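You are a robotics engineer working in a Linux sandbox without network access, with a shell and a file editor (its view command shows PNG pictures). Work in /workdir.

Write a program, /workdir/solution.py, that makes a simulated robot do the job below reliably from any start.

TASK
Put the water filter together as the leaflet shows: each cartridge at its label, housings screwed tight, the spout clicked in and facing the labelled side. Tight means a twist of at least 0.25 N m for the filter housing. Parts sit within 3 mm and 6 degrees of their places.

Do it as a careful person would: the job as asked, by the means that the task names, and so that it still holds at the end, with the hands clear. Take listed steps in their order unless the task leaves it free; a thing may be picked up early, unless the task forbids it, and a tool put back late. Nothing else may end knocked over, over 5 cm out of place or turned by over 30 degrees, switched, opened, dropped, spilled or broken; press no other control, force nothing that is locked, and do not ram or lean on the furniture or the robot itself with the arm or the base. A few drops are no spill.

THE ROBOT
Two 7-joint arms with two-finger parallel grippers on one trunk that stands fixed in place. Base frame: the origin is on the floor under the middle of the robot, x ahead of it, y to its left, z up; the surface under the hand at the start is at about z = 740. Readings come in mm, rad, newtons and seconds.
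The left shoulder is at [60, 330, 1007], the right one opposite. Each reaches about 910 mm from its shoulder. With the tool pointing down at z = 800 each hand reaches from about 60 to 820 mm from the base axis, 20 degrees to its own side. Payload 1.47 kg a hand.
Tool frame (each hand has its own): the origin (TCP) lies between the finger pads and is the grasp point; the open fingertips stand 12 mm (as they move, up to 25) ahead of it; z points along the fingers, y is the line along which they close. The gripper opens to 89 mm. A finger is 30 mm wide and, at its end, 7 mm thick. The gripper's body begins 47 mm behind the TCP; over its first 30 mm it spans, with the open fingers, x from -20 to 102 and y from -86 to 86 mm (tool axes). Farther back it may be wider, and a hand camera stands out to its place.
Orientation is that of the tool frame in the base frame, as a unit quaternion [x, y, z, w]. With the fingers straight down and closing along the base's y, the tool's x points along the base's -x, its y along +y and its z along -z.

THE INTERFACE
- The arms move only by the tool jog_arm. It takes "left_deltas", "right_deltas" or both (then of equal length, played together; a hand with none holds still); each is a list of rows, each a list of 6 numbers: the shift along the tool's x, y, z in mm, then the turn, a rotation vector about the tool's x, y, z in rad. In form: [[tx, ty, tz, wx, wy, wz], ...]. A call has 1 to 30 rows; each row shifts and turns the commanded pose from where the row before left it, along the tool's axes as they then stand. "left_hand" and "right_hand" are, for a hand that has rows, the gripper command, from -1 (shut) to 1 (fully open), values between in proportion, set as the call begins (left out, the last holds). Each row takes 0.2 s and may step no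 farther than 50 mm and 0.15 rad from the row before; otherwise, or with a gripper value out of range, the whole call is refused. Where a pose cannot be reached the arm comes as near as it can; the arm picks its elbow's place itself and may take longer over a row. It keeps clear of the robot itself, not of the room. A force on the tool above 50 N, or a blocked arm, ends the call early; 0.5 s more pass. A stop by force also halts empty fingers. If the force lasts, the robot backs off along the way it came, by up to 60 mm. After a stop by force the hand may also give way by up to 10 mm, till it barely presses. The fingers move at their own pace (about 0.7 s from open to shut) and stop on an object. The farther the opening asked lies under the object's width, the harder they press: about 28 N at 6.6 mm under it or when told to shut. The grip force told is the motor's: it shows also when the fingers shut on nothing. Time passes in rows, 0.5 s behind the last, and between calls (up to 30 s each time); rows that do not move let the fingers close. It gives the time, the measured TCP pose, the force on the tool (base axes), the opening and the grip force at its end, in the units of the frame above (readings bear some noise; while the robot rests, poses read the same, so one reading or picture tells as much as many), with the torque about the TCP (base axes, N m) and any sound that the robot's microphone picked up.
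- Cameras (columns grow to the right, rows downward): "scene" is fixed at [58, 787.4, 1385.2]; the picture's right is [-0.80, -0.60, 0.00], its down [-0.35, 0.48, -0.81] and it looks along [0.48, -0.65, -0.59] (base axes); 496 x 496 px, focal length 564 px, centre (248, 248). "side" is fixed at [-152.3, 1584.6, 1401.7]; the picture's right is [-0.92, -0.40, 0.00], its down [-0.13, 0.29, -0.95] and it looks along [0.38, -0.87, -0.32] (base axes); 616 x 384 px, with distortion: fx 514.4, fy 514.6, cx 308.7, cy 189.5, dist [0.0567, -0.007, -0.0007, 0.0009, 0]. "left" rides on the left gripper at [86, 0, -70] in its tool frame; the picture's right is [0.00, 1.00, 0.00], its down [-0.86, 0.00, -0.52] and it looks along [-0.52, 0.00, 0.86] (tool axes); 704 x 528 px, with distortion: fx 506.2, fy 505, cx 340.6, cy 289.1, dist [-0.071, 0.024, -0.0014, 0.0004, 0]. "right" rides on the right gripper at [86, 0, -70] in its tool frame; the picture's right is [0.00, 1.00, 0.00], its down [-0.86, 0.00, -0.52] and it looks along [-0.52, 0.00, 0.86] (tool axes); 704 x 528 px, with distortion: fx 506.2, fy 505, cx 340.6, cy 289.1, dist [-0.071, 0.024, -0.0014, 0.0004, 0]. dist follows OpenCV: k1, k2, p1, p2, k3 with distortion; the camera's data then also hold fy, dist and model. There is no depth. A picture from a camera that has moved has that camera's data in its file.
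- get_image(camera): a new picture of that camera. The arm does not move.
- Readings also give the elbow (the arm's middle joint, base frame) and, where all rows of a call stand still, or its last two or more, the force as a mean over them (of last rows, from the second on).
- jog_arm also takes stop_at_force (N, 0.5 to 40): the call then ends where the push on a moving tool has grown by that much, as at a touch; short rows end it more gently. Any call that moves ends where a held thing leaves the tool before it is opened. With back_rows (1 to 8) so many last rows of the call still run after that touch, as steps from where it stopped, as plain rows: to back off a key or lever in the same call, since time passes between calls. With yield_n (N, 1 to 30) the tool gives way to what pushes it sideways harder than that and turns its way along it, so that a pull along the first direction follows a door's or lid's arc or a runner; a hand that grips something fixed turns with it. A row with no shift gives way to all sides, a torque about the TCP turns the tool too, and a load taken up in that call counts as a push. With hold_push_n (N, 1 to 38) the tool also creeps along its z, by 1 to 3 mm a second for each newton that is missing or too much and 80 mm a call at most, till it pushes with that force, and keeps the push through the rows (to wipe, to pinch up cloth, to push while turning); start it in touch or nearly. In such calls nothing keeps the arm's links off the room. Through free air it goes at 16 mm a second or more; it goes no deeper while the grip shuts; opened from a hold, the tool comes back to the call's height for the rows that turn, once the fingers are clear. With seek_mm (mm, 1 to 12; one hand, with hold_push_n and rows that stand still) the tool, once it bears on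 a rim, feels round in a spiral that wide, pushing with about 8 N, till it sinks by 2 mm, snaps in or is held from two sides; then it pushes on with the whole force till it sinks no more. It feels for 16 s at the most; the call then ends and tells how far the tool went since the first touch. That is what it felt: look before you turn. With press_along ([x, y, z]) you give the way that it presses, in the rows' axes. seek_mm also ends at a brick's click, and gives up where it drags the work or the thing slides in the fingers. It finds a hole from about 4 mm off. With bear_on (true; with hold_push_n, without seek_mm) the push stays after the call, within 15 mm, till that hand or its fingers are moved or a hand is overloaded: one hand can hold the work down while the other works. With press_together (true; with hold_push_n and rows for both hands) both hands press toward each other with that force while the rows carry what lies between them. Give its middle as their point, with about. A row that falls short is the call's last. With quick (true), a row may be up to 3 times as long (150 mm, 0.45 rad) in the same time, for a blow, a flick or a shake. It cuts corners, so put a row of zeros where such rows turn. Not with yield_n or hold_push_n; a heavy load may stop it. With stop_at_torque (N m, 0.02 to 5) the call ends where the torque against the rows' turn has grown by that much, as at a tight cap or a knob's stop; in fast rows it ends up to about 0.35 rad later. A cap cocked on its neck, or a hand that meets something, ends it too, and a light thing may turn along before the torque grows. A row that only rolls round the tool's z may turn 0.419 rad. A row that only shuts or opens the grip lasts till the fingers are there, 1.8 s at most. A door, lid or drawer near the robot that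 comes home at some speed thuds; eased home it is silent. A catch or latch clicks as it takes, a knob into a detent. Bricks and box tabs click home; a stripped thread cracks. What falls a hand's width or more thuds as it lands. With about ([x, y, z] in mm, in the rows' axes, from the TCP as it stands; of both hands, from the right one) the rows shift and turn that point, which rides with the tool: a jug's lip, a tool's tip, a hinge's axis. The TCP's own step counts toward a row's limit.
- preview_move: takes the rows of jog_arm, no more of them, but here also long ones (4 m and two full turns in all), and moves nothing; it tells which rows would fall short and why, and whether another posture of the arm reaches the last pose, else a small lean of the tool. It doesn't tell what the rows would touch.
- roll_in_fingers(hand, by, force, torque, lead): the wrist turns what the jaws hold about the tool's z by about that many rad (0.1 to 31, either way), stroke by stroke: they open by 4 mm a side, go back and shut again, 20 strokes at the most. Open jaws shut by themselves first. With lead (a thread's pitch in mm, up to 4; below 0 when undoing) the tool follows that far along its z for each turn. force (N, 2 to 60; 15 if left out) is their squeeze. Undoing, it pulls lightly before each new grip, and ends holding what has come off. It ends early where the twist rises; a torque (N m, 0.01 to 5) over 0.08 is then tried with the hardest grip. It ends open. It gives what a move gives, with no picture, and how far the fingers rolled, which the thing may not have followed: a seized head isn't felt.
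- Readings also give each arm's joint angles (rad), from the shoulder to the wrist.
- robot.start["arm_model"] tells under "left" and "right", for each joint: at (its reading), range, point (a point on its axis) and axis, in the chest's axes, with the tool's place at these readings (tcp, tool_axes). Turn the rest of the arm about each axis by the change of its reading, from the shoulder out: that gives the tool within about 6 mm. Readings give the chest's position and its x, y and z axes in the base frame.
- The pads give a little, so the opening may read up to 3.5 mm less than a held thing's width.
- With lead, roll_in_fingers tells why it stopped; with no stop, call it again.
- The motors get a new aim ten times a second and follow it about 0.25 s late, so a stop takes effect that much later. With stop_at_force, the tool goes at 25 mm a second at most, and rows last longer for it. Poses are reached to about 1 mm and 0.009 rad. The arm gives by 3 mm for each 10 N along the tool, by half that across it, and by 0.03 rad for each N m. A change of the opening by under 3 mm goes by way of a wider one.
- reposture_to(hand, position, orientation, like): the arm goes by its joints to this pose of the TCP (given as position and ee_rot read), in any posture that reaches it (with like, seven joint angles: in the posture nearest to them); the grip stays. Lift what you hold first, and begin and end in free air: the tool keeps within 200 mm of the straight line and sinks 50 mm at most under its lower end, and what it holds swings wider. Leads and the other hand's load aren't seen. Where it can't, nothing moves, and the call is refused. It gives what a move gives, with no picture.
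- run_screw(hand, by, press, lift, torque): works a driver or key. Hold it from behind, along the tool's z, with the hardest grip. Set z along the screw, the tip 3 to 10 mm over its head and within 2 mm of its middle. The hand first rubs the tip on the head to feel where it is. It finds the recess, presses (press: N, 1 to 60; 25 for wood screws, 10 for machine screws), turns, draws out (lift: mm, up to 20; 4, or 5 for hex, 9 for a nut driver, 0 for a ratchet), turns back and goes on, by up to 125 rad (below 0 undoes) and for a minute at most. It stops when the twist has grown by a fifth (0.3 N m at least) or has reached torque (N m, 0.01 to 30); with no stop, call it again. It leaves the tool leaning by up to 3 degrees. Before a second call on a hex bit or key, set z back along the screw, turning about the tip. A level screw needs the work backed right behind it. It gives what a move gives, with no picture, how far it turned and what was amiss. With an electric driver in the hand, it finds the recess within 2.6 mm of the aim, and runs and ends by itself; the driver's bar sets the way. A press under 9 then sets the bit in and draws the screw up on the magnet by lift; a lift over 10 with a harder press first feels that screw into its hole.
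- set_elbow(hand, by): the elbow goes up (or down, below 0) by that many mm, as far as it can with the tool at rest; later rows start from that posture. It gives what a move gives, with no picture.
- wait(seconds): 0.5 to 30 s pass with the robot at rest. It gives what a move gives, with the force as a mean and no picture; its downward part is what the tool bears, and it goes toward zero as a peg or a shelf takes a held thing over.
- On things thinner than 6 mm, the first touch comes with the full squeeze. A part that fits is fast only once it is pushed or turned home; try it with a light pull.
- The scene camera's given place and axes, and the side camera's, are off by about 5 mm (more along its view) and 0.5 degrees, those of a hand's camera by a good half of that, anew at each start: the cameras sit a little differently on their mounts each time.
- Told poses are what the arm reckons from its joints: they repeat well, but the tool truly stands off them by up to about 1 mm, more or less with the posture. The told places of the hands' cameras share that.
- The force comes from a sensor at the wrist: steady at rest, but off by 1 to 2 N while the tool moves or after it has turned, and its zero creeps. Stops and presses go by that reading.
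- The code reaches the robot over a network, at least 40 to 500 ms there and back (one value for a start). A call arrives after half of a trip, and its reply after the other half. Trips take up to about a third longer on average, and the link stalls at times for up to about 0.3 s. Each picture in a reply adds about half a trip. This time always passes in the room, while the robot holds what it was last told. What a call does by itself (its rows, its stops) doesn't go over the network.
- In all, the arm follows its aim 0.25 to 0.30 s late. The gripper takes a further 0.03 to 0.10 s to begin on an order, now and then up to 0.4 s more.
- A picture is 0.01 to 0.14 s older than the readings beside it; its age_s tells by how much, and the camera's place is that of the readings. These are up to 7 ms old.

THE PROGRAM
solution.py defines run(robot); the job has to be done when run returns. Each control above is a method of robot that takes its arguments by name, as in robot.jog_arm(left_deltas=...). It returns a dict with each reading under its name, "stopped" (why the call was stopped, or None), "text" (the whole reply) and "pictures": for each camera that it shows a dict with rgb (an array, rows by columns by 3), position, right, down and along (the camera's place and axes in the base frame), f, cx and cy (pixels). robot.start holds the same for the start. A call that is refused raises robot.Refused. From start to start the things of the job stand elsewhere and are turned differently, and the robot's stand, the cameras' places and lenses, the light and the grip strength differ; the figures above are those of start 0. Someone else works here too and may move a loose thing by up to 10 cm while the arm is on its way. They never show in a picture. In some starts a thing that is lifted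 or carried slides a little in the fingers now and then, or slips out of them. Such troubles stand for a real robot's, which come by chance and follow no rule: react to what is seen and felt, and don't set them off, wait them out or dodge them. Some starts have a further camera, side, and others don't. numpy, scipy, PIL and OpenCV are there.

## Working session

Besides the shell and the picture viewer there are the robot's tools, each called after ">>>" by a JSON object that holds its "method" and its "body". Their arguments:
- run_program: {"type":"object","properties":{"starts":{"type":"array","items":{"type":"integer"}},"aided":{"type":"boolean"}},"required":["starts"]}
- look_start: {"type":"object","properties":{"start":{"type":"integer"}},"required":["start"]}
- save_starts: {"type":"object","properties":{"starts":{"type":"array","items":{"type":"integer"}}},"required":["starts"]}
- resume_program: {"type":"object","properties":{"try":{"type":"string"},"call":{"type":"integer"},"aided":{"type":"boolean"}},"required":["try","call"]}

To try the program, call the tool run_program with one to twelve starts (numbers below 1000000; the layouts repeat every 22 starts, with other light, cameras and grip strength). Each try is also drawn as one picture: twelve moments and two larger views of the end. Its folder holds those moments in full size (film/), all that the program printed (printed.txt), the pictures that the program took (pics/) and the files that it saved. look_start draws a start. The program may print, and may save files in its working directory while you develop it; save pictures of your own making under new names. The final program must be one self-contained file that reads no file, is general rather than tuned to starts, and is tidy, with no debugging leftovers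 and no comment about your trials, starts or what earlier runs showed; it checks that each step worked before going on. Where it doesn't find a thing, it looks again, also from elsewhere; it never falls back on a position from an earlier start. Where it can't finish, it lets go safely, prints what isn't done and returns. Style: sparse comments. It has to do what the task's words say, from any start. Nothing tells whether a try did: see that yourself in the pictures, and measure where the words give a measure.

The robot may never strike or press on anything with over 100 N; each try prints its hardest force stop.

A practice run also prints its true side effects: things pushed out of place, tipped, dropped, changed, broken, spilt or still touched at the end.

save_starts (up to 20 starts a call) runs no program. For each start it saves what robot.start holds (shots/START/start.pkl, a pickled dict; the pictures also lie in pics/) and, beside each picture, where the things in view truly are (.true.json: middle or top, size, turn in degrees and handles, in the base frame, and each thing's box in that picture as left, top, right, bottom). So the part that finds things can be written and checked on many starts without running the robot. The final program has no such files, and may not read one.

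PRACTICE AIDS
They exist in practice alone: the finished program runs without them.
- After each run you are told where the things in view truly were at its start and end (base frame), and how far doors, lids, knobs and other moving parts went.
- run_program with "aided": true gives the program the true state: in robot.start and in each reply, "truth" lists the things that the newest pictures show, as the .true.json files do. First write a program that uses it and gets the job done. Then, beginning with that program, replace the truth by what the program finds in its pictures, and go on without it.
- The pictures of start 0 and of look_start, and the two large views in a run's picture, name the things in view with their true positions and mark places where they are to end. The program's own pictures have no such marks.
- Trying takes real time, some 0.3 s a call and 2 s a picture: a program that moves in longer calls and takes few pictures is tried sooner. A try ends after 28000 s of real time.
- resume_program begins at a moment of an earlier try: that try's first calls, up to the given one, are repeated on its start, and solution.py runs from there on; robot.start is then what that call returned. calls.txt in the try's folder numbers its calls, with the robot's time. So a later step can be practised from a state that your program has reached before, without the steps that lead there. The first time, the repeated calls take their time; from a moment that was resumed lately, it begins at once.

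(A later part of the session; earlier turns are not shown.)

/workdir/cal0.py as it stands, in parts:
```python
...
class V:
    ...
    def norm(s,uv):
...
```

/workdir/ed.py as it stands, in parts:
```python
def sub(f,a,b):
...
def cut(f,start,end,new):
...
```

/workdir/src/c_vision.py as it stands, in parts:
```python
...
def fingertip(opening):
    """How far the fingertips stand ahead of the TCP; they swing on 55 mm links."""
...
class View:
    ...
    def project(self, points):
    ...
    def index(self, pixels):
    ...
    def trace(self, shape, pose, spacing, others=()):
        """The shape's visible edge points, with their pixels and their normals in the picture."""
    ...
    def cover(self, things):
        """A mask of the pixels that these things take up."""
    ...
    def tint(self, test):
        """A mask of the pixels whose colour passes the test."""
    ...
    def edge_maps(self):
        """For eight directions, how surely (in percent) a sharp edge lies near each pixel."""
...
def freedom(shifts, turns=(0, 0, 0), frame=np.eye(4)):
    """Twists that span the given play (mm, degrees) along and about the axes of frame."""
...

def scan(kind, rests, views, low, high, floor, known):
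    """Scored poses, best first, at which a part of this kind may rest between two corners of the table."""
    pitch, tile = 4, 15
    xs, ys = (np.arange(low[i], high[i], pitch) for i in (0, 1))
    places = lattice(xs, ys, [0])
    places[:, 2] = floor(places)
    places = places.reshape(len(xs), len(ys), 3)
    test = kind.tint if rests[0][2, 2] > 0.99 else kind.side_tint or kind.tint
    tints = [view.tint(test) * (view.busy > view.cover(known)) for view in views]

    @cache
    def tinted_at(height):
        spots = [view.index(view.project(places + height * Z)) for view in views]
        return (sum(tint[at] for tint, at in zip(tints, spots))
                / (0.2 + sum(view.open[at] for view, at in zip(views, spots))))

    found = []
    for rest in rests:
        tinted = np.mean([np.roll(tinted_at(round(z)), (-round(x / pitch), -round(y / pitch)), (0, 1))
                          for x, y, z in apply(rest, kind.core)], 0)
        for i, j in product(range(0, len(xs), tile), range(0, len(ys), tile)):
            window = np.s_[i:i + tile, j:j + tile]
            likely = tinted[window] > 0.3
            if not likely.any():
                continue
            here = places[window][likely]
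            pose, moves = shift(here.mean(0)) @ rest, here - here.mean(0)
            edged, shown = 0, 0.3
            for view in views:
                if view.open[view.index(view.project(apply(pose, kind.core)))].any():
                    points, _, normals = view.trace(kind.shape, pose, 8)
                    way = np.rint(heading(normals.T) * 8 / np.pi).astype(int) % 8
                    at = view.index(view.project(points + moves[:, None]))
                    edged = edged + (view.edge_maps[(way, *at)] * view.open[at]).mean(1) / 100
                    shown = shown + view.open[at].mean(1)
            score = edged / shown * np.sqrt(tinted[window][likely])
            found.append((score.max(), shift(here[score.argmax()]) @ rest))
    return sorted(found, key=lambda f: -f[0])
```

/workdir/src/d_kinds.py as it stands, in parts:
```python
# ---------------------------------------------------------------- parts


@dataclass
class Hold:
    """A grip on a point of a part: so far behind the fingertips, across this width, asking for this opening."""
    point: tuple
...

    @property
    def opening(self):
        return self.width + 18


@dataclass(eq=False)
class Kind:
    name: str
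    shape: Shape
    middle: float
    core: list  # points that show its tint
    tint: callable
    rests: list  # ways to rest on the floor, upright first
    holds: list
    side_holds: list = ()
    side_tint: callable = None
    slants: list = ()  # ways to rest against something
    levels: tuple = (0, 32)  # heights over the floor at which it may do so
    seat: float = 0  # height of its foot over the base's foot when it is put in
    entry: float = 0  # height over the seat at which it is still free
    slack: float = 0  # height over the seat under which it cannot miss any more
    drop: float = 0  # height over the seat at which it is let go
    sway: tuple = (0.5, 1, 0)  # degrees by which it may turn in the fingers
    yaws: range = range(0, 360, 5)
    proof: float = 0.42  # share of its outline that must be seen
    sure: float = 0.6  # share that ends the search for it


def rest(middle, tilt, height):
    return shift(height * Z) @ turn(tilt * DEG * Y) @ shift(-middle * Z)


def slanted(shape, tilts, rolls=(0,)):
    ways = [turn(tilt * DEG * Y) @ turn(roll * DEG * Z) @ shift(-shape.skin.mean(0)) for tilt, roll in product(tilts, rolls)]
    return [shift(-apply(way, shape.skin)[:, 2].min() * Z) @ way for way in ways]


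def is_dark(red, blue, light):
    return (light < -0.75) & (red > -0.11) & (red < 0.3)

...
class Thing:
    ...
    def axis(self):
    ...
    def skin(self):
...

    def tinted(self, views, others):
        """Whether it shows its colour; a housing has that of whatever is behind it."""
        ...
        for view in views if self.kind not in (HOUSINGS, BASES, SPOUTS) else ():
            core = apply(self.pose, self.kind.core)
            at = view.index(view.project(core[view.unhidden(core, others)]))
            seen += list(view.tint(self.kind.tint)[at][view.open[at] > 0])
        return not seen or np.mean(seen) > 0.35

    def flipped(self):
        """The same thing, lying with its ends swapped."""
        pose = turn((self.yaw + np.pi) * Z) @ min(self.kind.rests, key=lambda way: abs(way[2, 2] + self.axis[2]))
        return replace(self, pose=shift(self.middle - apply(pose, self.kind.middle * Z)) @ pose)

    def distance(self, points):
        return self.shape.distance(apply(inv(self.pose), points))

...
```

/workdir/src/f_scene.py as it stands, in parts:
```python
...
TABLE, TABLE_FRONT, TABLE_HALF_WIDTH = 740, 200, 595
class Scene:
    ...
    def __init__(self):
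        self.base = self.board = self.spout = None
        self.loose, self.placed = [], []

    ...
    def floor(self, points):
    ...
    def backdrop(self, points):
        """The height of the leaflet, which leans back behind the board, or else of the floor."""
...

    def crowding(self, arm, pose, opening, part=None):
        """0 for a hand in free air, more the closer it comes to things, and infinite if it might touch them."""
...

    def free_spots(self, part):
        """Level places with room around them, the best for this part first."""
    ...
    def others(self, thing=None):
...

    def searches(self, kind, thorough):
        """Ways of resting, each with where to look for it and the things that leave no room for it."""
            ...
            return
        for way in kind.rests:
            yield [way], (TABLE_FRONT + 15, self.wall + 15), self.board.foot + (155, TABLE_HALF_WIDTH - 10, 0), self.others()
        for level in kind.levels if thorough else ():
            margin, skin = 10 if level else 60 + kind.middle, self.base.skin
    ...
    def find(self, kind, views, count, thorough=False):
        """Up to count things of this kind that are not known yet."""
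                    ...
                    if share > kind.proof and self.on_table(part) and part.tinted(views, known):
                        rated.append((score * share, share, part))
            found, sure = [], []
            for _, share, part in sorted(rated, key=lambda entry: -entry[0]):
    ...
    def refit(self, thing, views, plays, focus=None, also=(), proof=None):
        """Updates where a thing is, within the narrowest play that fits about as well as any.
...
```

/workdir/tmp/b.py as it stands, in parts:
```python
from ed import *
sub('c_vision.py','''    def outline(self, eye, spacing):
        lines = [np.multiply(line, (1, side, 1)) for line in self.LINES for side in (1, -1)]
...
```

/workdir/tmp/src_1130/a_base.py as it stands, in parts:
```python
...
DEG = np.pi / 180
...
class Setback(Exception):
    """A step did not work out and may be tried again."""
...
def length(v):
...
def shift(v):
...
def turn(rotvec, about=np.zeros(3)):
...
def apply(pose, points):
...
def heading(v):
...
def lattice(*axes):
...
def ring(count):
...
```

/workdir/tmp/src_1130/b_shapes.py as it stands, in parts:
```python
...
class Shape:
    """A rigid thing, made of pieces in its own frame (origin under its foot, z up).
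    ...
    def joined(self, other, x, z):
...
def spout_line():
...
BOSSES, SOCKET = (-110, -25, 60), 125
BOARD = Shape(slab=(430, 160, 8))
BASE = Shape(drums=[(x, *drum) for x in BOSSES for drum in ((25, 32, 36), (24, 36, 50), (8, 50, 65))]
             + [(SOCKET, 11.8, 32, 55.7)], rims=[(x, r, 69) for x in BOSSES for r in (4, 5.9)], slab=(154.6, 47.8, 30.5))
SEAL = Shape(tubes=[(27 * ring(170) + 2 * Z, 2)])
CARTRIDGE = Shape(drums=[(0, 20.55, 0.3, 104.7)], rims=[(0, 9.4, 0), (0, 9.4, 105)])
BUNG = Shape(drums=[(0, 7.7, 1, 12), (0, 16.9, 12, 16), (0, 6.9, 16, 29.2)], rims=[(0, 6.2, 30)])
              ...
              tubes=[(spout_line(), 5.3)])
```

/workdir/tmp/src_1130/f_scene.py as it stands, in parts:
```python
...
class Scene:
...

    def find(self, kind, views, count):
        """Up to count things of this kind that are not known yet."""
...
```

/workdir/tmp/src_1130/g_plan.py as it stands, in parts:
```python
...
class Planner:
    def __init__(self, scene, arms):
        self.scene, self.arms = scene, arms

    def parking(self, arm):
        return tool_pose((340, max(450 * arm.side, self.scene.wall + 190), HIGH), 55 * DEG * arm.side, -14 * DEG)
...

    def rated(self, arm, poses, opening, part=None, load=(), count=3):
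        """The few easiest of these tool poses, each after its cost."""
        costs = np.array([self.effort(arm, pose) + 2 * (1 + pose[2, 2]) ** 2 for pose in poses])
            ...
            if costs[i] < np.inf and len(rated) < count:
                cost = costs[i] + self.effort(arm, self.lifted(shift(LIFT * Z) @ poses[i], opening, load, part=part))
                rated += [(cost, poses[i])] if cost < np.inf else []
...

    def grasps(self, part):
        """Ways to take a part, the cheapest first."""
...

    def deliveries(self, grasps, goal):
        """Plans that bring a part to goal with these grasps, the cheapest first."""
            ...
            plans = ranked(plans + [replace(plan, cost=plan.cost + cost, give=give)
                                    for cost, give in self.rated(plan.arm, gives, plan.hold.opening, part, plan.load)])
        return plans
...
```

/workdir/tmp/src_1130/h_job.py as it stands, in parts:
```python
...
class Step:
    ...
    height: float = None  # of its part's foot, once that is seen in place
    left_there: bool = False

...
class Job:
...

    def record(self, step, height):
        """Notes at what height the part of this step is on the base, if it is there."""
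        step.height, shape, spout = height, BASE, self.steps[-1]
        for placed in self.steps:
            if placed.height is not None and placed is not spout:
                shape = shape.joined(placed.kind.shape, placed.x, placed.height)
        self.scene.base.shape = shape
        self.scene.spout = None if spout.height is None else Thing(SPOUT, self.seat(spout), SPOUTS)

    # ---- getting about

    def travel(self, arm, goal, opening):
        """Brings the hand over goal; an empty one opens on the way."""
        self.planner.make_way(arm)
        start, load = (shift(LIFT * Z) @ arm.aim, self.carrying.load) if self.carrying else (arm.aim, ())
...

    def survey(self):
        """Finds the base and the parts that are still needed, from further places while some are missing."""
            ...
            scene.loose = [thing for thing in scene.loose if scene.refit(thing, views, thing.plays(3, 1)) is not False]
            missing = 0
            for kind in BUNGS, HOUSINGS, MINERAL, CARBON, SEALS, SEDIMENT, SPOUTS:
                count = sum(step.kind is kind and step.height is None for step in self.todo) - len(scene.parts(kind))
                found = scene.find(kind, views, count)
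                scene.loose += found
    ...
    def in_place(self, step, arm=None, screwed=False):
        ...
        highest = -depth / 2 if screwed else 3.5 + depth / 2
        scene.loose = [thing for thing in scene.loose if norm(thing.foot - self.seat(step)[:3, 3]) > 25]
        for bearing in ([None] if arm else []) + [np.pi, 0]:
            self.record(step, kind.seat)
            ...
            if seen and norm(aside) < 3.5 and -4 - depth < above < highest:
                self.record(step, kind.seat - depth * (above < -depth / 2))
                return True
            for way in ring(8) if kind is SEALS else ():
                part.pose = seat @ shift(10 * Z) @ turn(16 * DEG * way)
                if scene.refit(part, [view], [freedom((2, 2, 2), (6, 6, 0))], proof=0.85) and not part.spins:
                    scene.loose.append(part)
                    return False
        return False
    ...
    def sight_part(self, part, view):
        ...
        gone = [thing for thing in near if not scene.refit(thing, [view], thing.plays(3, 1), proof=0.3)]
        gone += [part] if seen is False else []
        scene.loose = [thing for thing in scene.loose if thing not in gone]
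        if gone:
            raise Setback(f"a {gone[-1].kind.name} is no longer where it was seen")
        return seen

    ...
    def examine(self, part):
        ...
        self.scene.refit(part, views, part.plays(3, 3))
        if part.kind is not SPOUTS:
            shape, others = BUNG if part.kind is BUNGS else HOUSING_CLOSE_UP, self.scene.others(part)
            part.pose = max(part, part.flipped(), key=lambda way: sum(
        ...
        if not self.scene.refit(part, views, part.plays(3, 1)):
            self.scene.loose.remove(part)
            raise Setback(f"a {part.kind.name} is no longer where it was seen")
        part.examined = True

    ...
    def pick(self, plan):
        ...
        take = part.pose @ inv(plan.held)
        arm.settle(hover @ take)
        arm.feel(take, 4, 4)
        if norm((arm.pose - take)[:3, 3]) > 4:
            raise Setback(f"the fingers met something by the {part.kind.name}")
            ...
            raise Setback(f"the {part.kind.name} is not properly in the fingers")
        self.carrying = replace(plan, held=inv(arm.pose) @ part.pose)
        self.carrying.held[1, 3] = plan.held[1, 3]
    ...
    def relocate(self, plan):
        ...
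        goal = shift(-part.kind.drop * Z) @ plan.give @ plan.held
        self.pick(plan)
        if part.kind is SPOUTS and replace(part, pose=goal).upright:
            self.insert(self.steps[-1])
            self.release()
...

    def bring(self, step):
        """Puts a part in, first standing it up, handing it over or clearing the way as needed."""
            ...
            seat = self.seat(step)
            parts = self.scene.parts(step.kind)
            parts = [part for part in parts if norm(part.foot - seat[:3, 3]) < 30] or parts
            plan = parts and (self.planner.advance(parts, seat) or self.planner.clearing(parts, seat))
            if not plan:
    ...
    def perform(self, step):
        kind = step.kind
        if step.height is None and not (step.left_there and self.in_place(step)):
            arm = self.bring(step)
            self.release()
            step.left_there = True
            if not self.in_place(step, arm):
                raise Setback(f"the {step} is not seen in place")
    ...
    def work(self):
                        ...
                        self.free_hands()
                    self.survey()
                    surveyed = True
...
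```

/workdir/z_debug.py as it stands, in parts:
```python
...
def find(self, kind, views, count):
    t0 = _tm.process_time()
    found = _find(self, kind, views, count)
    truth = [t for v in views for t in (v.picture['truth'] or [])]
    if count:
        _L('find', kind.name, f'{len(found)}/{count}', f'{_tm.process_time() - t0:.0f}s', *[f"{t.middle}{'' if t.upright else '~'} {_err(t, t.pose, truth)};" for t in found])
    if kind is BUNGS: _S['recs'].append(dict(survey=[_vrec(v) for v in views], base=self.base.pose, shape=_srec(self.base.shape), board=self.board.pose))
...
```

View /workdir/tmp/m.png

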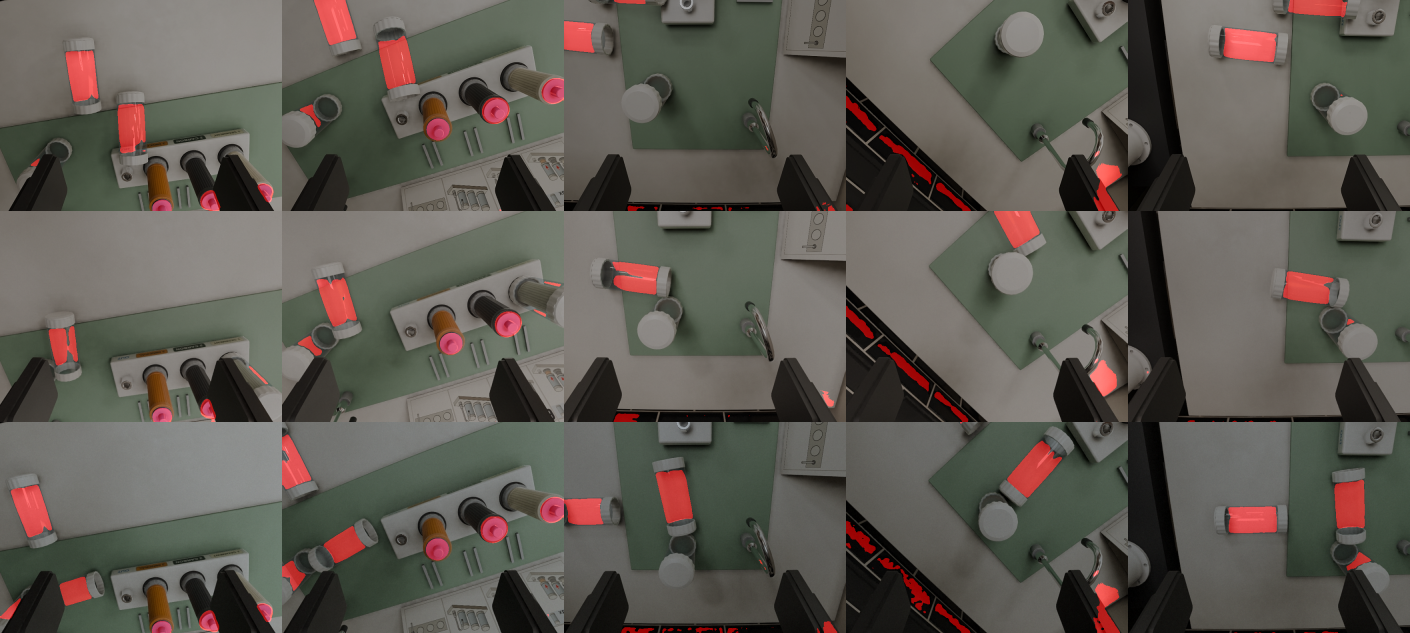

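```bash
cd /workdir && cat > tmp/ed1.py <<'EOF'
from ed import *
cut('d_kinds.py','@dataclass(eq=False)\nclass Kind','@dataclass(eq=False)\nclass Thing','''Tint = namedtuple("Tint", "test core")  # a colour, and points of a part that show it


@dataclass(eq=False)
class Kind:
    name: str
    shape: Shape
    middle: float
    tint: Tint
    rests: list  # ways to rest on the floor, upright first
    slants: list = ()  # ways to rest against something
    levels: tuple = (0, 32)  # heights over the floor at which it may do so
    lying_tint: Tint = None
    holds: list = ()
    side_holds: list = ()
    seat: float = 0  # height of its foot over the base's foot when it is put in
    entry: float = 0  # height over the seat at which it is still free
    slack: float = 0  # height over the seat under which it cannot miss any more
    drop: float = 0  # height over the seat at which it is let go
    sway: tuple = (0.5, 1, 0)  # degrees by which it may turn in the fingers
    yaws: range = range(0, 360, 5)
    proof: float = 0.42  # share of its outline that must be seen
    sure: float = 0.6  # share that ends the search for it


def rest(middle, tilt, height):
    return shift(height * Z) @ turn(tilt * DEG * Y) @ shift(-middle * Z)


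def slanted(shape, tilts, rolls=(0,)):
    ways = [turn(tilt * DEG * Y) @ turn(roll * DEG * Z) @ shift(-shape.skin.mean(0)) for tilt, roll in product(tilts, rolls)]
    return [shift(-apply(way, shape.skin)[:, 2].min() * Z) @ way for way in ways]


def is_dark(red, blue, light):
    return (light < -0.75) & (red > -0.11) & (red < 0.3)


def is_pale(red, blue, light):
    return (red > -0.08) & (red < 0.25) & (red - blue > -0.04) & (light > -1)


def is_orange(red, blue, light):
    return (red > 0.22) & (red - blue > 0.45)


def is_blue(red, blue, light):
    return blue - red > 0.35


def is_glassy(red, blue, light):
    return (blue - red > 0) | (red < -0.08)


def is_bluish_patch(red, blue, light):
    hue = np.uint8((200 * cv2.blur(blue - red, (9, 9)) + 128).clip(0, 240))
    return hue > cv2.medianBlur(hue, 201) + 12


def is_dark_spot(red, blue, light, size=51):
    return (light < -0.85) & (light < cv2.morphologyEx(light, cv2.MORPH_CLOSE, np.ones((size, size))) - 0.45)


def is_by_dark_spot(red, blue, light):
    return cv2.dilate(np.uint8(is_dark_spot(red, blue, light)), np.ones((9, 9)))


def is_by_dark_line(red, blue, light):
    return cv2.dilate(np.uint8(is_dark_spot(red, blue, light, 25)), np.ones((5, 5)))


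def cartridge(name, colour):
    return Kind(name + " cartridge", CARTRIDGE, 52.5, Tint(colour, lattice((-9, 9), (-9, 9), (15, 50, 85))),
                rests=[UPRIGHT, rest(52.5, 90, 20.7)], slants=slanted(CARTRIDGE, range(18, 91, 8)),
                holds=[Hold((0, 0, 79), 24, 41.5), Hold((0, 0, 92), 15, 41.5)], side_holds=[Hold((0, 0, 76), 10, 41.5)],
                seat=50, entry=30, slack=10, yaws=range(0, 360, 6))


UPRIGHT = np.eye(4)
SEALS = Kind("seal", SEAL, 2, Tint(is_by_dark_line, 27 * ring(12) + 2 * Z),
             rests=[shift(8 * Z), UPRIGHT], slants=slanted(SEAL, range(0, 73, 9)), levels=(0, 32, 39, 50),
             holds=[Hold((0, 0, 2), 4.5, 58, 54)],
             seat=32, entry=22, drop=9, sway=(2, 3, 0), proof=0.55, yaws=range(0, 360, 10))
SEDIMENT = cartridge("sediment", is_pale)
CARBON = cartridge("carbon", is_dark)
MINERAL = cartridge("mineral", is_orange)
BUNGS = Kind("bung", BUNG, 14, Tint(is_blue, np.vstack([10 * ring(4) + 14 * Z, 22 * Z])),
             rests=[UPRIGHT, rest(14, 56, 15.3), rest(14, 127, 15)], slants=slanted(BUNG, (0, 25, 52, 90, 128, 155)),
             holds=[Hold((0, 0, 23), 4.5, 13.9)], side_holds=[Hold((0, 0, 14), 4.5, 33.5)],
             seat=143, entry=24, slack=6, yaws=range(0, 360, 20))
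HOUSINGS = Kind("housing", HOUSING, 70, Tint(is_glassy, np.outer((35, 55, 75, 95), Z)),
                lying_tint=Tint(is_bluish_patch, np.outer((30, 55, 85, 110), Z)),
                rests=[UPRIGHT, rest(70, 90, 29.3)], slants=slanted(HOUSING, range(18, 91, 6)),
                holds=[Hold((0, 0, 122), 22, 58), Hold((0, 0, 132), 12, 58)], side_holds=[Hold((0, 0, 100), 17, 57)],
                seat=45.5, entry=138, slack=60)
SPOUTS = Kind("spout", SPOUT, 100, Tint(is_dark_spot, [(75, 0, 139)]),
              lying_tint=Tint(is_by_dark_spot, np.vstack([12 * Z, 37 * Z, spout_line()[12::26], [(75, 0, 139)] * 3])),
              rests=[shift((-75, 0, 3))] + [rest(100, 92, 8) @ turn(roll * DEG * Z) @ shift(-37 * X) for roll in (90, -90)],
              slants=slanted(SPOUT, range(52, 117, 8), [*range(30, 151, 20), *range(210, 331, 20)]), levels=(0,),
              holds=[Hold((46, 0, 182), 24, 10)], side_holds=[Hold((0, 0, 85), 5, 10)],
              seat=34, entry=32, slack=12, sway=(1, 1, 0.4), proof=0.4, sure=0.47, yaws=range(0, 360, 4))
BASES = Kind("base", BASE, 35, Tint(lambda *colour: 3 * is_orange(*colour), [(x, -48, 16) for x in BOSSES]),
             rests=[UPRIGHT], yaws=range(-150, -29, 2))


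''')
sub('d_kinds.py','core = apply(self.pose, self.kind.core)','core = apply(self.pose, self.kind.tint.core)')
sub('d_kinds.py','view.tint(self.kind.tint)[at]','view.tint(self.kind.tint.test)[at]')
cut('c_vision.py','def scan(',None,'''def scan(kind, rests, views, low, high, floor, known):
    """Scored poses, best first, at which a part of this kind may rest between two corners of the table."""
    pitch, tile = 4, 15
    xs, ys = (np.arange(low[i], high[i], pitch) for i in (0, 1))
    places = lattice(xs, ys, [0])
    places[:, 2] = floor(places)
    places = places.reshape(len(xs), len(ys), 3)
    test, core = kind.tint if rests[0][2, 2] > 0.99 else kind.lying_tint or kind.tint
    tints = [view.tint(test) * (view.busy > view.cover(known)) for view in views]

    @cache
    def tinted_at(height):
        spots = [view.index(view.project(places + height * Z)) for view in views]
        return (sum(tint[at] for tint, at in zip(tints, spots))
                / (0.2 + sum(view.open[at] for view, at in zip(views, spots))))

    leads = []
    for rest in rests:
        tinted = np.mean([np.roll(tinted_at(round(z)), (-round(x / pitch), -round(y / pitch)), (0, 1))
                          for x, y, z in apply(rest, core)], 0)
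        for i, j in np.unique(np.argwhere(tinted > 0.3) // tile, axis=0) * tile:
            window = np.s_[i:i + tile, j:j + tile]
            likely = tinted[window] > 0.3
            leads.append((tinted[window].max(), rest, places[window][likely], tinted[window][likely]))
        if len(leads) > 6000:
            leads = sorted(leads, key=lambda lead: -lead[0])[:5000]

    found = []
    for _, rest, here, tinted in leads:
        pose, moves = shift(here.mean(0)) @ rest, here - here.mean(0)
        edged, shown = 0, 0.3
        for view in views:
            if view.open[view.index(view.project(apply(pose, core)))].any():
                points, _, normals = view.trace(kind.shape, pose, 8)
                way = np.rint(heading(normals.T) * 8 / np.pi).astype(int) % 8
                at = view.index(view.project(points + moves[:, None]))
                edged = edged + (view.edge_maps[(way, *at)] * view.open[at]).mean(1) / 100
                shown = shown + view.open[at].mean(1)
        score = edged / shown * np.sqrt(tinted)
        found.append((score.max(), shift(here[score.argmax()]) @ rest))
    return sorted(found, key=lambda f: -f[0])


''')
sub('f_scene.py','''        for way in kind.rests:
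            yield [way], (TABLE_FRONT + 15, self.wall + 15), self.board.foot + (155, TABLE_HALF_WIDTH - 10, 0), self.others()
''','''        table = (TABLE_FRONT - 10, self.wall + 15), self.board.foot + (155, TABLE_HALF_WIDTH - 10, 0)
        cup = apply(self.board.pose, FIXTURES[0, :3])
        for way in kind.rests:
            yield [way], *((cup - 110, cup + 110) if way is SPOUTS.rests[0] else table), self.others()
''')
sub('b_shapes.py','''BASE = Shape(''','''# the spout's cup and the seals' rails on the board: x, y, top, half length, half width
FIXTURES = np.array([(350, 110, 34, 14, 14)] + [(x + side, 105, 16, 3, 34) for x in (-100, 0, 100) for side in (-12, 12)])
BASE = Shape(''')
EOF
./py tmp/ed1.py
(timeout 500 ./py -u asktest.py 13 14 9 1 8) > tmp/o1.txt 2>&1 & timeout 550 ./py -u asktest.py 7 > tmp/o2.txt 2>&1; wait; cat tmp/o1.txt tmp/o2.txt | awk '!/^    / || $3>0.3'
```

```text
13 [([489.0, -130.0, 777.0], 90)] -> [(array([ 490. , -130.2,  776.5]), 91)] 21s
14 [([572.0, -189.0, 778.0], 90)] -> [(array([ 570.9, -186.4,  777.8]), 91)] 22s
9 [([485.0, -30.0, 790.0], 110)] -> [(array([484.6, -30.4, 792.4]), 71)] 78s
1 [([700.0, 125.0, 756.0], 12)] -> [(array([698.7, 125.9, 757.4]), 5)] 4s
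8 [([566.0, -85.0, 770.0], 64)] -> [(array([566.4, -82.2, 774.3]), 60)] 119s
    1 0.18 0.33 [787.9 -89.9 843. ] 1 False True False 7
    1 0.14 0.31 [ 831.4 -102.   850.9] 1 False True False 8
    1 0.51 0.42 [625.9 -83.2 755.9] 92 True True True 20
    1 0.3 0.38 [ 632.3 -100.2  755.6] 92 True True True 21
    1 0.22 0.32 [774.6 -39.7 756. ] 92 True True False 26
    1 0.24 0.32 [628.  -91.5 756.3] 92 True True True 37
    126 0.61 0.52 [622.1 -82.3 776.7] 78 True True False 147
    126 0.52 0.41 [628.7 -91.1 756.9] 92 True True True 148
    126 0.47 0.41 [614.6 -86.8 797.7] 84 True True False 149
    126 0.4 0.39 [ 617.6 -110.8  811.8] 52 True True False 150
    126 0.38 0.38 [575.4 -76.7 841.5] 116 True True False 151
    126 0.37 0.35 [594.1 -56.7 781.9] 115 True True False 153
    126 0.37 0.33 [600.2 -91.2 816.3] 108 True True False 154
7 [([595.0, -100.0, 762.0], 77)] -> [(array([ 593.9, -100.6,  764. ]), 78)] 153s
```

```bash
cd /workdir && cat > tmp/ed1.py <<'EOF'
from ed import *
# Thing
cut('d_kinds.py','''    @property
    def upright(self):''','    def tinted(','''    @property
    def upright(self):
        return self.axis[2] > 0.9 or self.kind is SEALS

    @property
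    def spins(self):
        """Whether it is the same however it is turned about the vertical."""
        return abs(self.axis[2]) > 0.998 and self.kind not in (SPOUTS, BASES)

    @property
    def rests(self):
        """The ways of resting on the floor, from upright to the one nearest its present one."""
        now = np.argmin([norm((way - self.pose)[2, :3]) for way in self.kind.rests])
        return self.kind.rests[:now + 1]

    @property
    def doubtful(self):
        """Whether views from above are not enough to tell how it rests."""
        propped = abs(np.arccos(self.rests[-1][2, 2]) - np.arccos(min(self.axis[2], 1))) > 4 * DEG
        return not self.examined and (propped or self.kind is SPOUTS or self.kind in (BUNGS, HOUSINGS) and not self.upright)

    @property
    def yaw(self):
        if self.spins or self.upright and self.kind in (SPOUTS, BASES):
            return heading(self.pose[:3, 1]) - np.pi / 2
        return heading(self.axis)

    def play(self, across, up):
        """The ways in which a resting thing may differ from where it is taken to be."""
        if self.kind is SPOUTS:
            sway = (0.4, 0.4, 2) if self.examined else (1.5, 1.5, 5) if self.upright else (6, 3, 4)
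        else:
            sway = {SEALS: (3, 3, 0), BASES: (0, 0, across / 5)}.get(self.kind, (0, 0, 0) if self.spins else (0, 3, 5))
        return freedom((across, across, up), sway, turn(self.yaw * Z))

    def plays(self, across, up):
        return [self.play(across, up), 2 * self.play(1.5 * across, up)]

''')
cut('d_kinds.py','''        pose = turn((self.yaw + np.pi) * Z) @ min(''','    def distance','''        return replace(self, pose=self.pose @ turn(np.pi * X, self.kind.middle * Z))

''')
sub('d_kinds.py','return self.width + 18','return self.width + LEEWAY')
sub('d_kinds.py','''# ---------------------------------------------------------------- parts

''','''# ---------------------------------------------------------------- parts

LEEWAY = 18
Tint = namedtuple("Tint", "test core")  # a colour, and points of a part that show it

''')
sub('d_kinds.py','''Tint = namedtuple("Tint", "test core")  # a colour, and points of a part that show it


@dataclass(eq=False)''','@dataclass(eq=False)')
# Scene
sub('f_scene.py','self.loose, self.placed = [], []','self.loose, self.placed, self.mirages = [], [], []')
cut('f_scene.py','    def crowding(','    def free_spots','''    def fixture_distance(self, points):
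        local = apply(inv(self.board.pose), points)[:, None] - FIXTURES[:, :3]
        local[..., :2] = abs(local[..., :2]) - FIXTURES[:, 3:]
        return length(local.clip(0)).min(1)

    def crowding(self, arm, pose, opening, part=None):
        """0 for a hand in free air, more the closer it comes to things, and infinite if it might touch them."""
        wrist, elbow = arm.posture(pose)[:2]
        joints = np.linspace(wrist, elbow, 5)[:3, None] + 60 * np.vstack([ring(8), -Z])
        body = np.vstack([apply(pose, body_points(opening)), *joints])
        jaws = apply(pose, jaw_points(opening))
        hand = np.vstack([body, jaws])
        if part:
            jaws = np.vstack([jaws, apply(pose, jaw_points(opening - LEEWAY))])
        gaps = [10 * (hand[:, 2] - self.backdrop(hand)).min(), hand[:, 1].min() - self.wall - 15,
                self.base.distance(body).min() - 4, 3 * self.base.distance(jaws).min() - 4,
                4 * self.fixture_distance(np.vstack([body, jaws])).min() - 4]
        gaps += [4 * thing.distance(body).min() if thing is part else thing.distance(hand).min() - 5
                 for thing in self.loose if cdist(hand, [thing.middle]).min() < thing.kind.middle + 100]
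        return np.exp(np.divide(gaps, -10)).sum() * 3 if min(gaps) > 0 else np.inf

''')
sub('f_scene.py','''                        rated.append((score * share, share, part))
''','''                        trust = 0.6 ** sum(norm(part.middle - mirage.middle) < 15 for mirage in self.mirages)
                        rated.append((trust * score * share, trust * share, part))
''')
sub('f_scene.py','''    def searches(self''','''    def lose(self, things):
        self.loose = [thing for thing in self.loose if thing not in things]
        self.mirages += things
        if things:
            raise Setback(f"a {things[-1].kind.name} is no longer where it was seen")

    def searches(self''')
# Planner
sub('g_plan.py','''        self.scene, self.arms = scene, arms
''','''        self.scene, self.arms = scene, arms
        self.misses = []  # tool poses at which a grip has failed
''')
cut('g_plan.py','    def grasps(self, part):','    def deliveries','''    def takes(self, part, hold, lean, facings):
        """Tool poses for this hold at which the fingers close square to the part's axis, and about level."""
        point = apply(part.pose, hold.point)
        ground = self.scene.floor([point])[0] + 33 * (abs(apply(inv(self.scene.base.pose), point)) < BASE.slab)[:2].all()
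        for yaw in part.yaw + np.multiply(facings, DEG):
            _, across, up = apply(turn(-yaw * Z), part.axis)
            bank = -np.arctan2(across if up > 0 else -across, abs(up) + 1e-6)
            if abs(bank) < 15 * DEG:
                take = turn(apply(turn(yaw * Z), bank * X), point) @ tool_pose(point, yaw, lean)
                take = take @ shift((hold.bite - fingertip(hold.width)) * Z)
                yield shift(max(0, ground + 0.5 - apply(take, jaw_points(hold.width))[:, 2].min()) * Z) @ take

    def grasps(self, part):
        """Ways to take a part, the cheapest first."""
        kind, plans = part.kind, []
        if not part.upright:
            ways = [part, part.flipped()] if part.shape is CARTRIDGE else [part]
            styles = [(way, hold, lean if facing else -lean, (facing, facing + 15, facing - 15))
                      for way, hold, facing, lean in product(ways, kind.side_holds, (0, 180), SIDE_LEANS)]
        elif kind is SPOUTS:
            styles = product([part], kind.holds, LEANS, ([0], [180]))
        elif part.spins:
            styles = product([part], kind.holds, LEANS, [range(0, 360, 15)])
        else:
            styles = product([part], kind.holds, 2 * LEANS, (range(-90, 90, 10), range(90, 270, 10)))
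        for (way, hold, lean, facings), arm in product(styles, self.arms):
            takes = list(self.takes(way, hold, lean, facings))
            for cost, take in self.rated(arm, takes, hold.opening, part, count=2):
                if part.upright:
                    cost += 5 * abs(lean) + 3 * (facings == [180]) + 2 * kind.holds.index(hold)
                cost += 8 * sum(norm((take - miss) * (1, 1, 1, 0.03)) < 0.4 for miss in self.misses)
                plans.append(Plan(cost, arm, part, hold, inv(take) @ way.pose, take))
        return ranked(plans)

''')
sub('g_plan.py','''    def rated(self, arm, poses, opening, part=None, load=(), count=3):
        """The few easiest of these tool poses, each after its cost."""''','''    def rated(self, arm, poses, opening, part=None, held=None, count=3):
        """The few easiest of these tool poses, each after its cost."""''')
sub('g_plan.py','''                cost = costs[i] + self.effort(''','''                load = apply(inv(poses[i]) @ part.pose if held is None else held, part.shape.skin) if part else ()
                cost = costs[i] + self.effort(''')
sub('g_plan.py','plan.hold.opening, part, plan.load)])','plan.hold.opening, part, plan.held)])')
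# Job
cut('h_job.py','    def record(self','    # ---- getting about','''    def record(self, step, height):
        """Notes at what height the part of this step is on the base, if it is there."""
        scene, step.height = self.scene, height
        scene.base.shape, scene.placed, scene.spout = BASE, [], None
        for done in self.steps:
            if done.height is not None:
                pose = shift((done.height - done.kind.seat) * Z) @ self.seat(done)
                scene.placed.append(Thing(done.kind.shape, pose, done.kind))
                if done.kind is SPOUTS:
                    scene.spout = scene.placed[-1]
                else:
                    scene.base.shape = scene.base.shape.joined(done.kind.shape, done.x, done.height)

''')
sub('h_job.py','''    def survey(self):''','''    def recheck(self, views):
        """Takes up again the steps whose cartridge or bung has been knocked off."""
        covered = [step.x for step in self.steps if step.kind is HOUSINGS and step.height is not None]
        for step in self.steps[3:9]:
            if step.height is not None and step.x not in covered:
                self.record(step, None)
                part = Thing(step.kind.shape, self.seat(step), step.kind)
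                if self.scene.refit(part, views, [part.play(2, 1)]) is not False:
                    self.record(step, step.kind.seat)
        self.todo = [step for step in self.steps if step in self.todo or step.height is None]

    def survey(self, thorough):''')
sub('h_job.py','''            missing = 0
''','''            self.recheck(views)
            missing = 0
''')
sub('h_job.py','scene.find(kind, views, count)','scene.find(kind, views, count, thorough)')
sub('h_job.py','self.survey()','self.survey(thorough=failures > 0)')
sub('h_job.py','''@dataclass
class Step''','''@dataclass(eq=False)
class Step''')
sub('h_job.py','    left_there: bool = False','    begun: bool = False')
sub('h_job.py','''        scene.loose = [thing for thing in scene.loose if norm(thing.foot - self.seat(step)[:3, 3]) > 25]
''','''        elsewhere = [thing for thing in scene.loose if norm(thing.foot - self.seat(step)[:3, 3]) > 25]
''')
sub('h_job.py','''(above < -depth / 2))
                return True''','''(above < -depth / 2))
                scene.loose = elsewhere
                return True''')
sub('h_job.py','''proof=0.85) and not part.spins:
                    scene.loose.append(part)
''','''proof=0.85) and part.axis[2] < 0.99:
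                    scene.loose = elsewhere + [replace(part, examined=True)]
''')
sub('h_job.py','''        gone += [part] if seen is False else []
        scene.loose = [thing for thing in scene.loose if thing not in gone]
        if gone:
            raise Setback(f"a {gone[-1].kind.name} is no longer where it was seen")
''','''        scene.lose(gone + [part] * (seen is False))
''')
sub('h_job.py','''        if part.kind is not SPOUTS:
            shape, others''','''        if part.kind in (BUNGS, HOUSINGS):
            shape, others''')
sub('h_job.py','''            self.scene.loose.remove(part)
            raise Setback(f"a {part.kind.name} is no longer where it was seen")
''','''            self.scene.lose([part])
''')
sub('h_job.py','''        arm.settle(hover @ take)
''','''        arm.settle(hover @ take)
        self.planner.misses.append(take)
''')
sub('h_job.py','''        self.carrying = replace(plan, held''','''        self.planner.misses.pop()
        self.carrying = replace(plan, held''')
sub('h_job.py','''            parts = self.scene.parts(step.kind)
            parts = [part for part in parts if norm(part.foot - seat[:3, 3]) < 30] or parts
''','''            parts = self.at_seat(step) or self.scene.parts(step.kind)
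''')
sub('h_job.py','''    def bring(self, step):''','''    def at_seat(self, step):
        """The loose parts of this step's kind that lie on or by its seat."""
        return [part for part in self.scene.parts(step.kind) if cdist(part.skin[:, :2], [self.seat(step)[:2, 3]]).min() < 35]

    def bring(self, step):''')
sub('h_job.py','''                self.pick(plan)
                self.insert(step)''','''                self.pick(plan)
                step.begun = True
                self.insert(step)''')
sub('h_job.py','not (step.left_there and self.in_place(step))','not ((step.begun or self.at_seat(step)) and self.in_place(step))')
sub('h_job.py','''            step.left_there = True
''','')
sub('./z_debug.py','def find(self, kind, views, count):','def find(self, kind, views, count, *a):')
sub('./z_debug.py','_find(self, kind, views, count)','_find(self, kind, views, count, *a)')
sub('./z_debug.py',"{'' if t.upright else '~'}","{'' if t.spins else f'~{np.degrees(np.arccos(min(1, t.axis[2]))):.0f}'}")
EOF
./py tmp/ed1.py; (timeout 550 ./py dry.py 0 2 7 13 > tmp/o1.txt 2>&1 &  timeout 550 ./py dry.py 3 14 21 > tmp/o2.txt 2>&1; wait); cat tmp/o1.txt tmp/o2.txt
```

```text
0 115.0 13 sea:l2 FAIL the seal is not properly in the fingers | wall 93 rep 3 cpu 4
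2 15.0 13 sea:l2 FAIL the seal is not properly in the fingers | wall 141 rep 2 cpu 4
7 -35.0 13 sea:r2 FAIL the seal is not properly in the fingers | wall 127 rep 2 cpu 4
13 15.0 13 sea:l2 FAIL the seal is not properly in the fingers | wall 104 rep 2 cpu 4
3 165.0 13 sea:l2 FAIL the seal is not properly in the fingers | wall 86 rep 2 cpu 3
14 65.0 13 sea:l3 FAIL the seal is not properly in the fingers | wall 119 rep 1 cpu 5
21 165.0 13 sea:l2 FAIL the seal is not properly in the fingers | wall 85 rep 5 cpu 4
```

```bash
cd /workdir && ls && cat mk && wc -l src/*.py
```

```text
askew.py
asktest.py
bench.py
bench2.py
cal0.py
caltest.py
cover.py
dev.py
dry.py
e1.py
e10.py
e11.py
e12.py
e2.py
e3.py
e4.py
e5.py
e6.py
e7.py
e8.py
e9.py
ed.py
findtest.py
kin.py
lg
lib0.py
loadtest.py
meas.py
mk
montage.py
pics
py
rec.py
runs
setup.py
shots
solution.py
src
start0
survtest.py
sv.py
tmp
truth.py
z_debug.py
z_over.py
#!/bin/bash
cd /workdir
if [ "$1" = final ]; then cat src/[a-h]_*.py > solution.py; else cat src/[a-h]_*.py z_debug.py $1 > solution.py; fi
python3 -c "import ast;ast.parse(open('solution.py').read())" && python3 solution.py
   69 src/a_base.py
  122 src/b_shapes.py
  274 src/c_vision.py
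  204 src/d_kinds.py
  276 src/e_arm.py
  178 src/f_scene.py
  206 src/g_plan.py
  411 src/h_job.py
 1740 total
```

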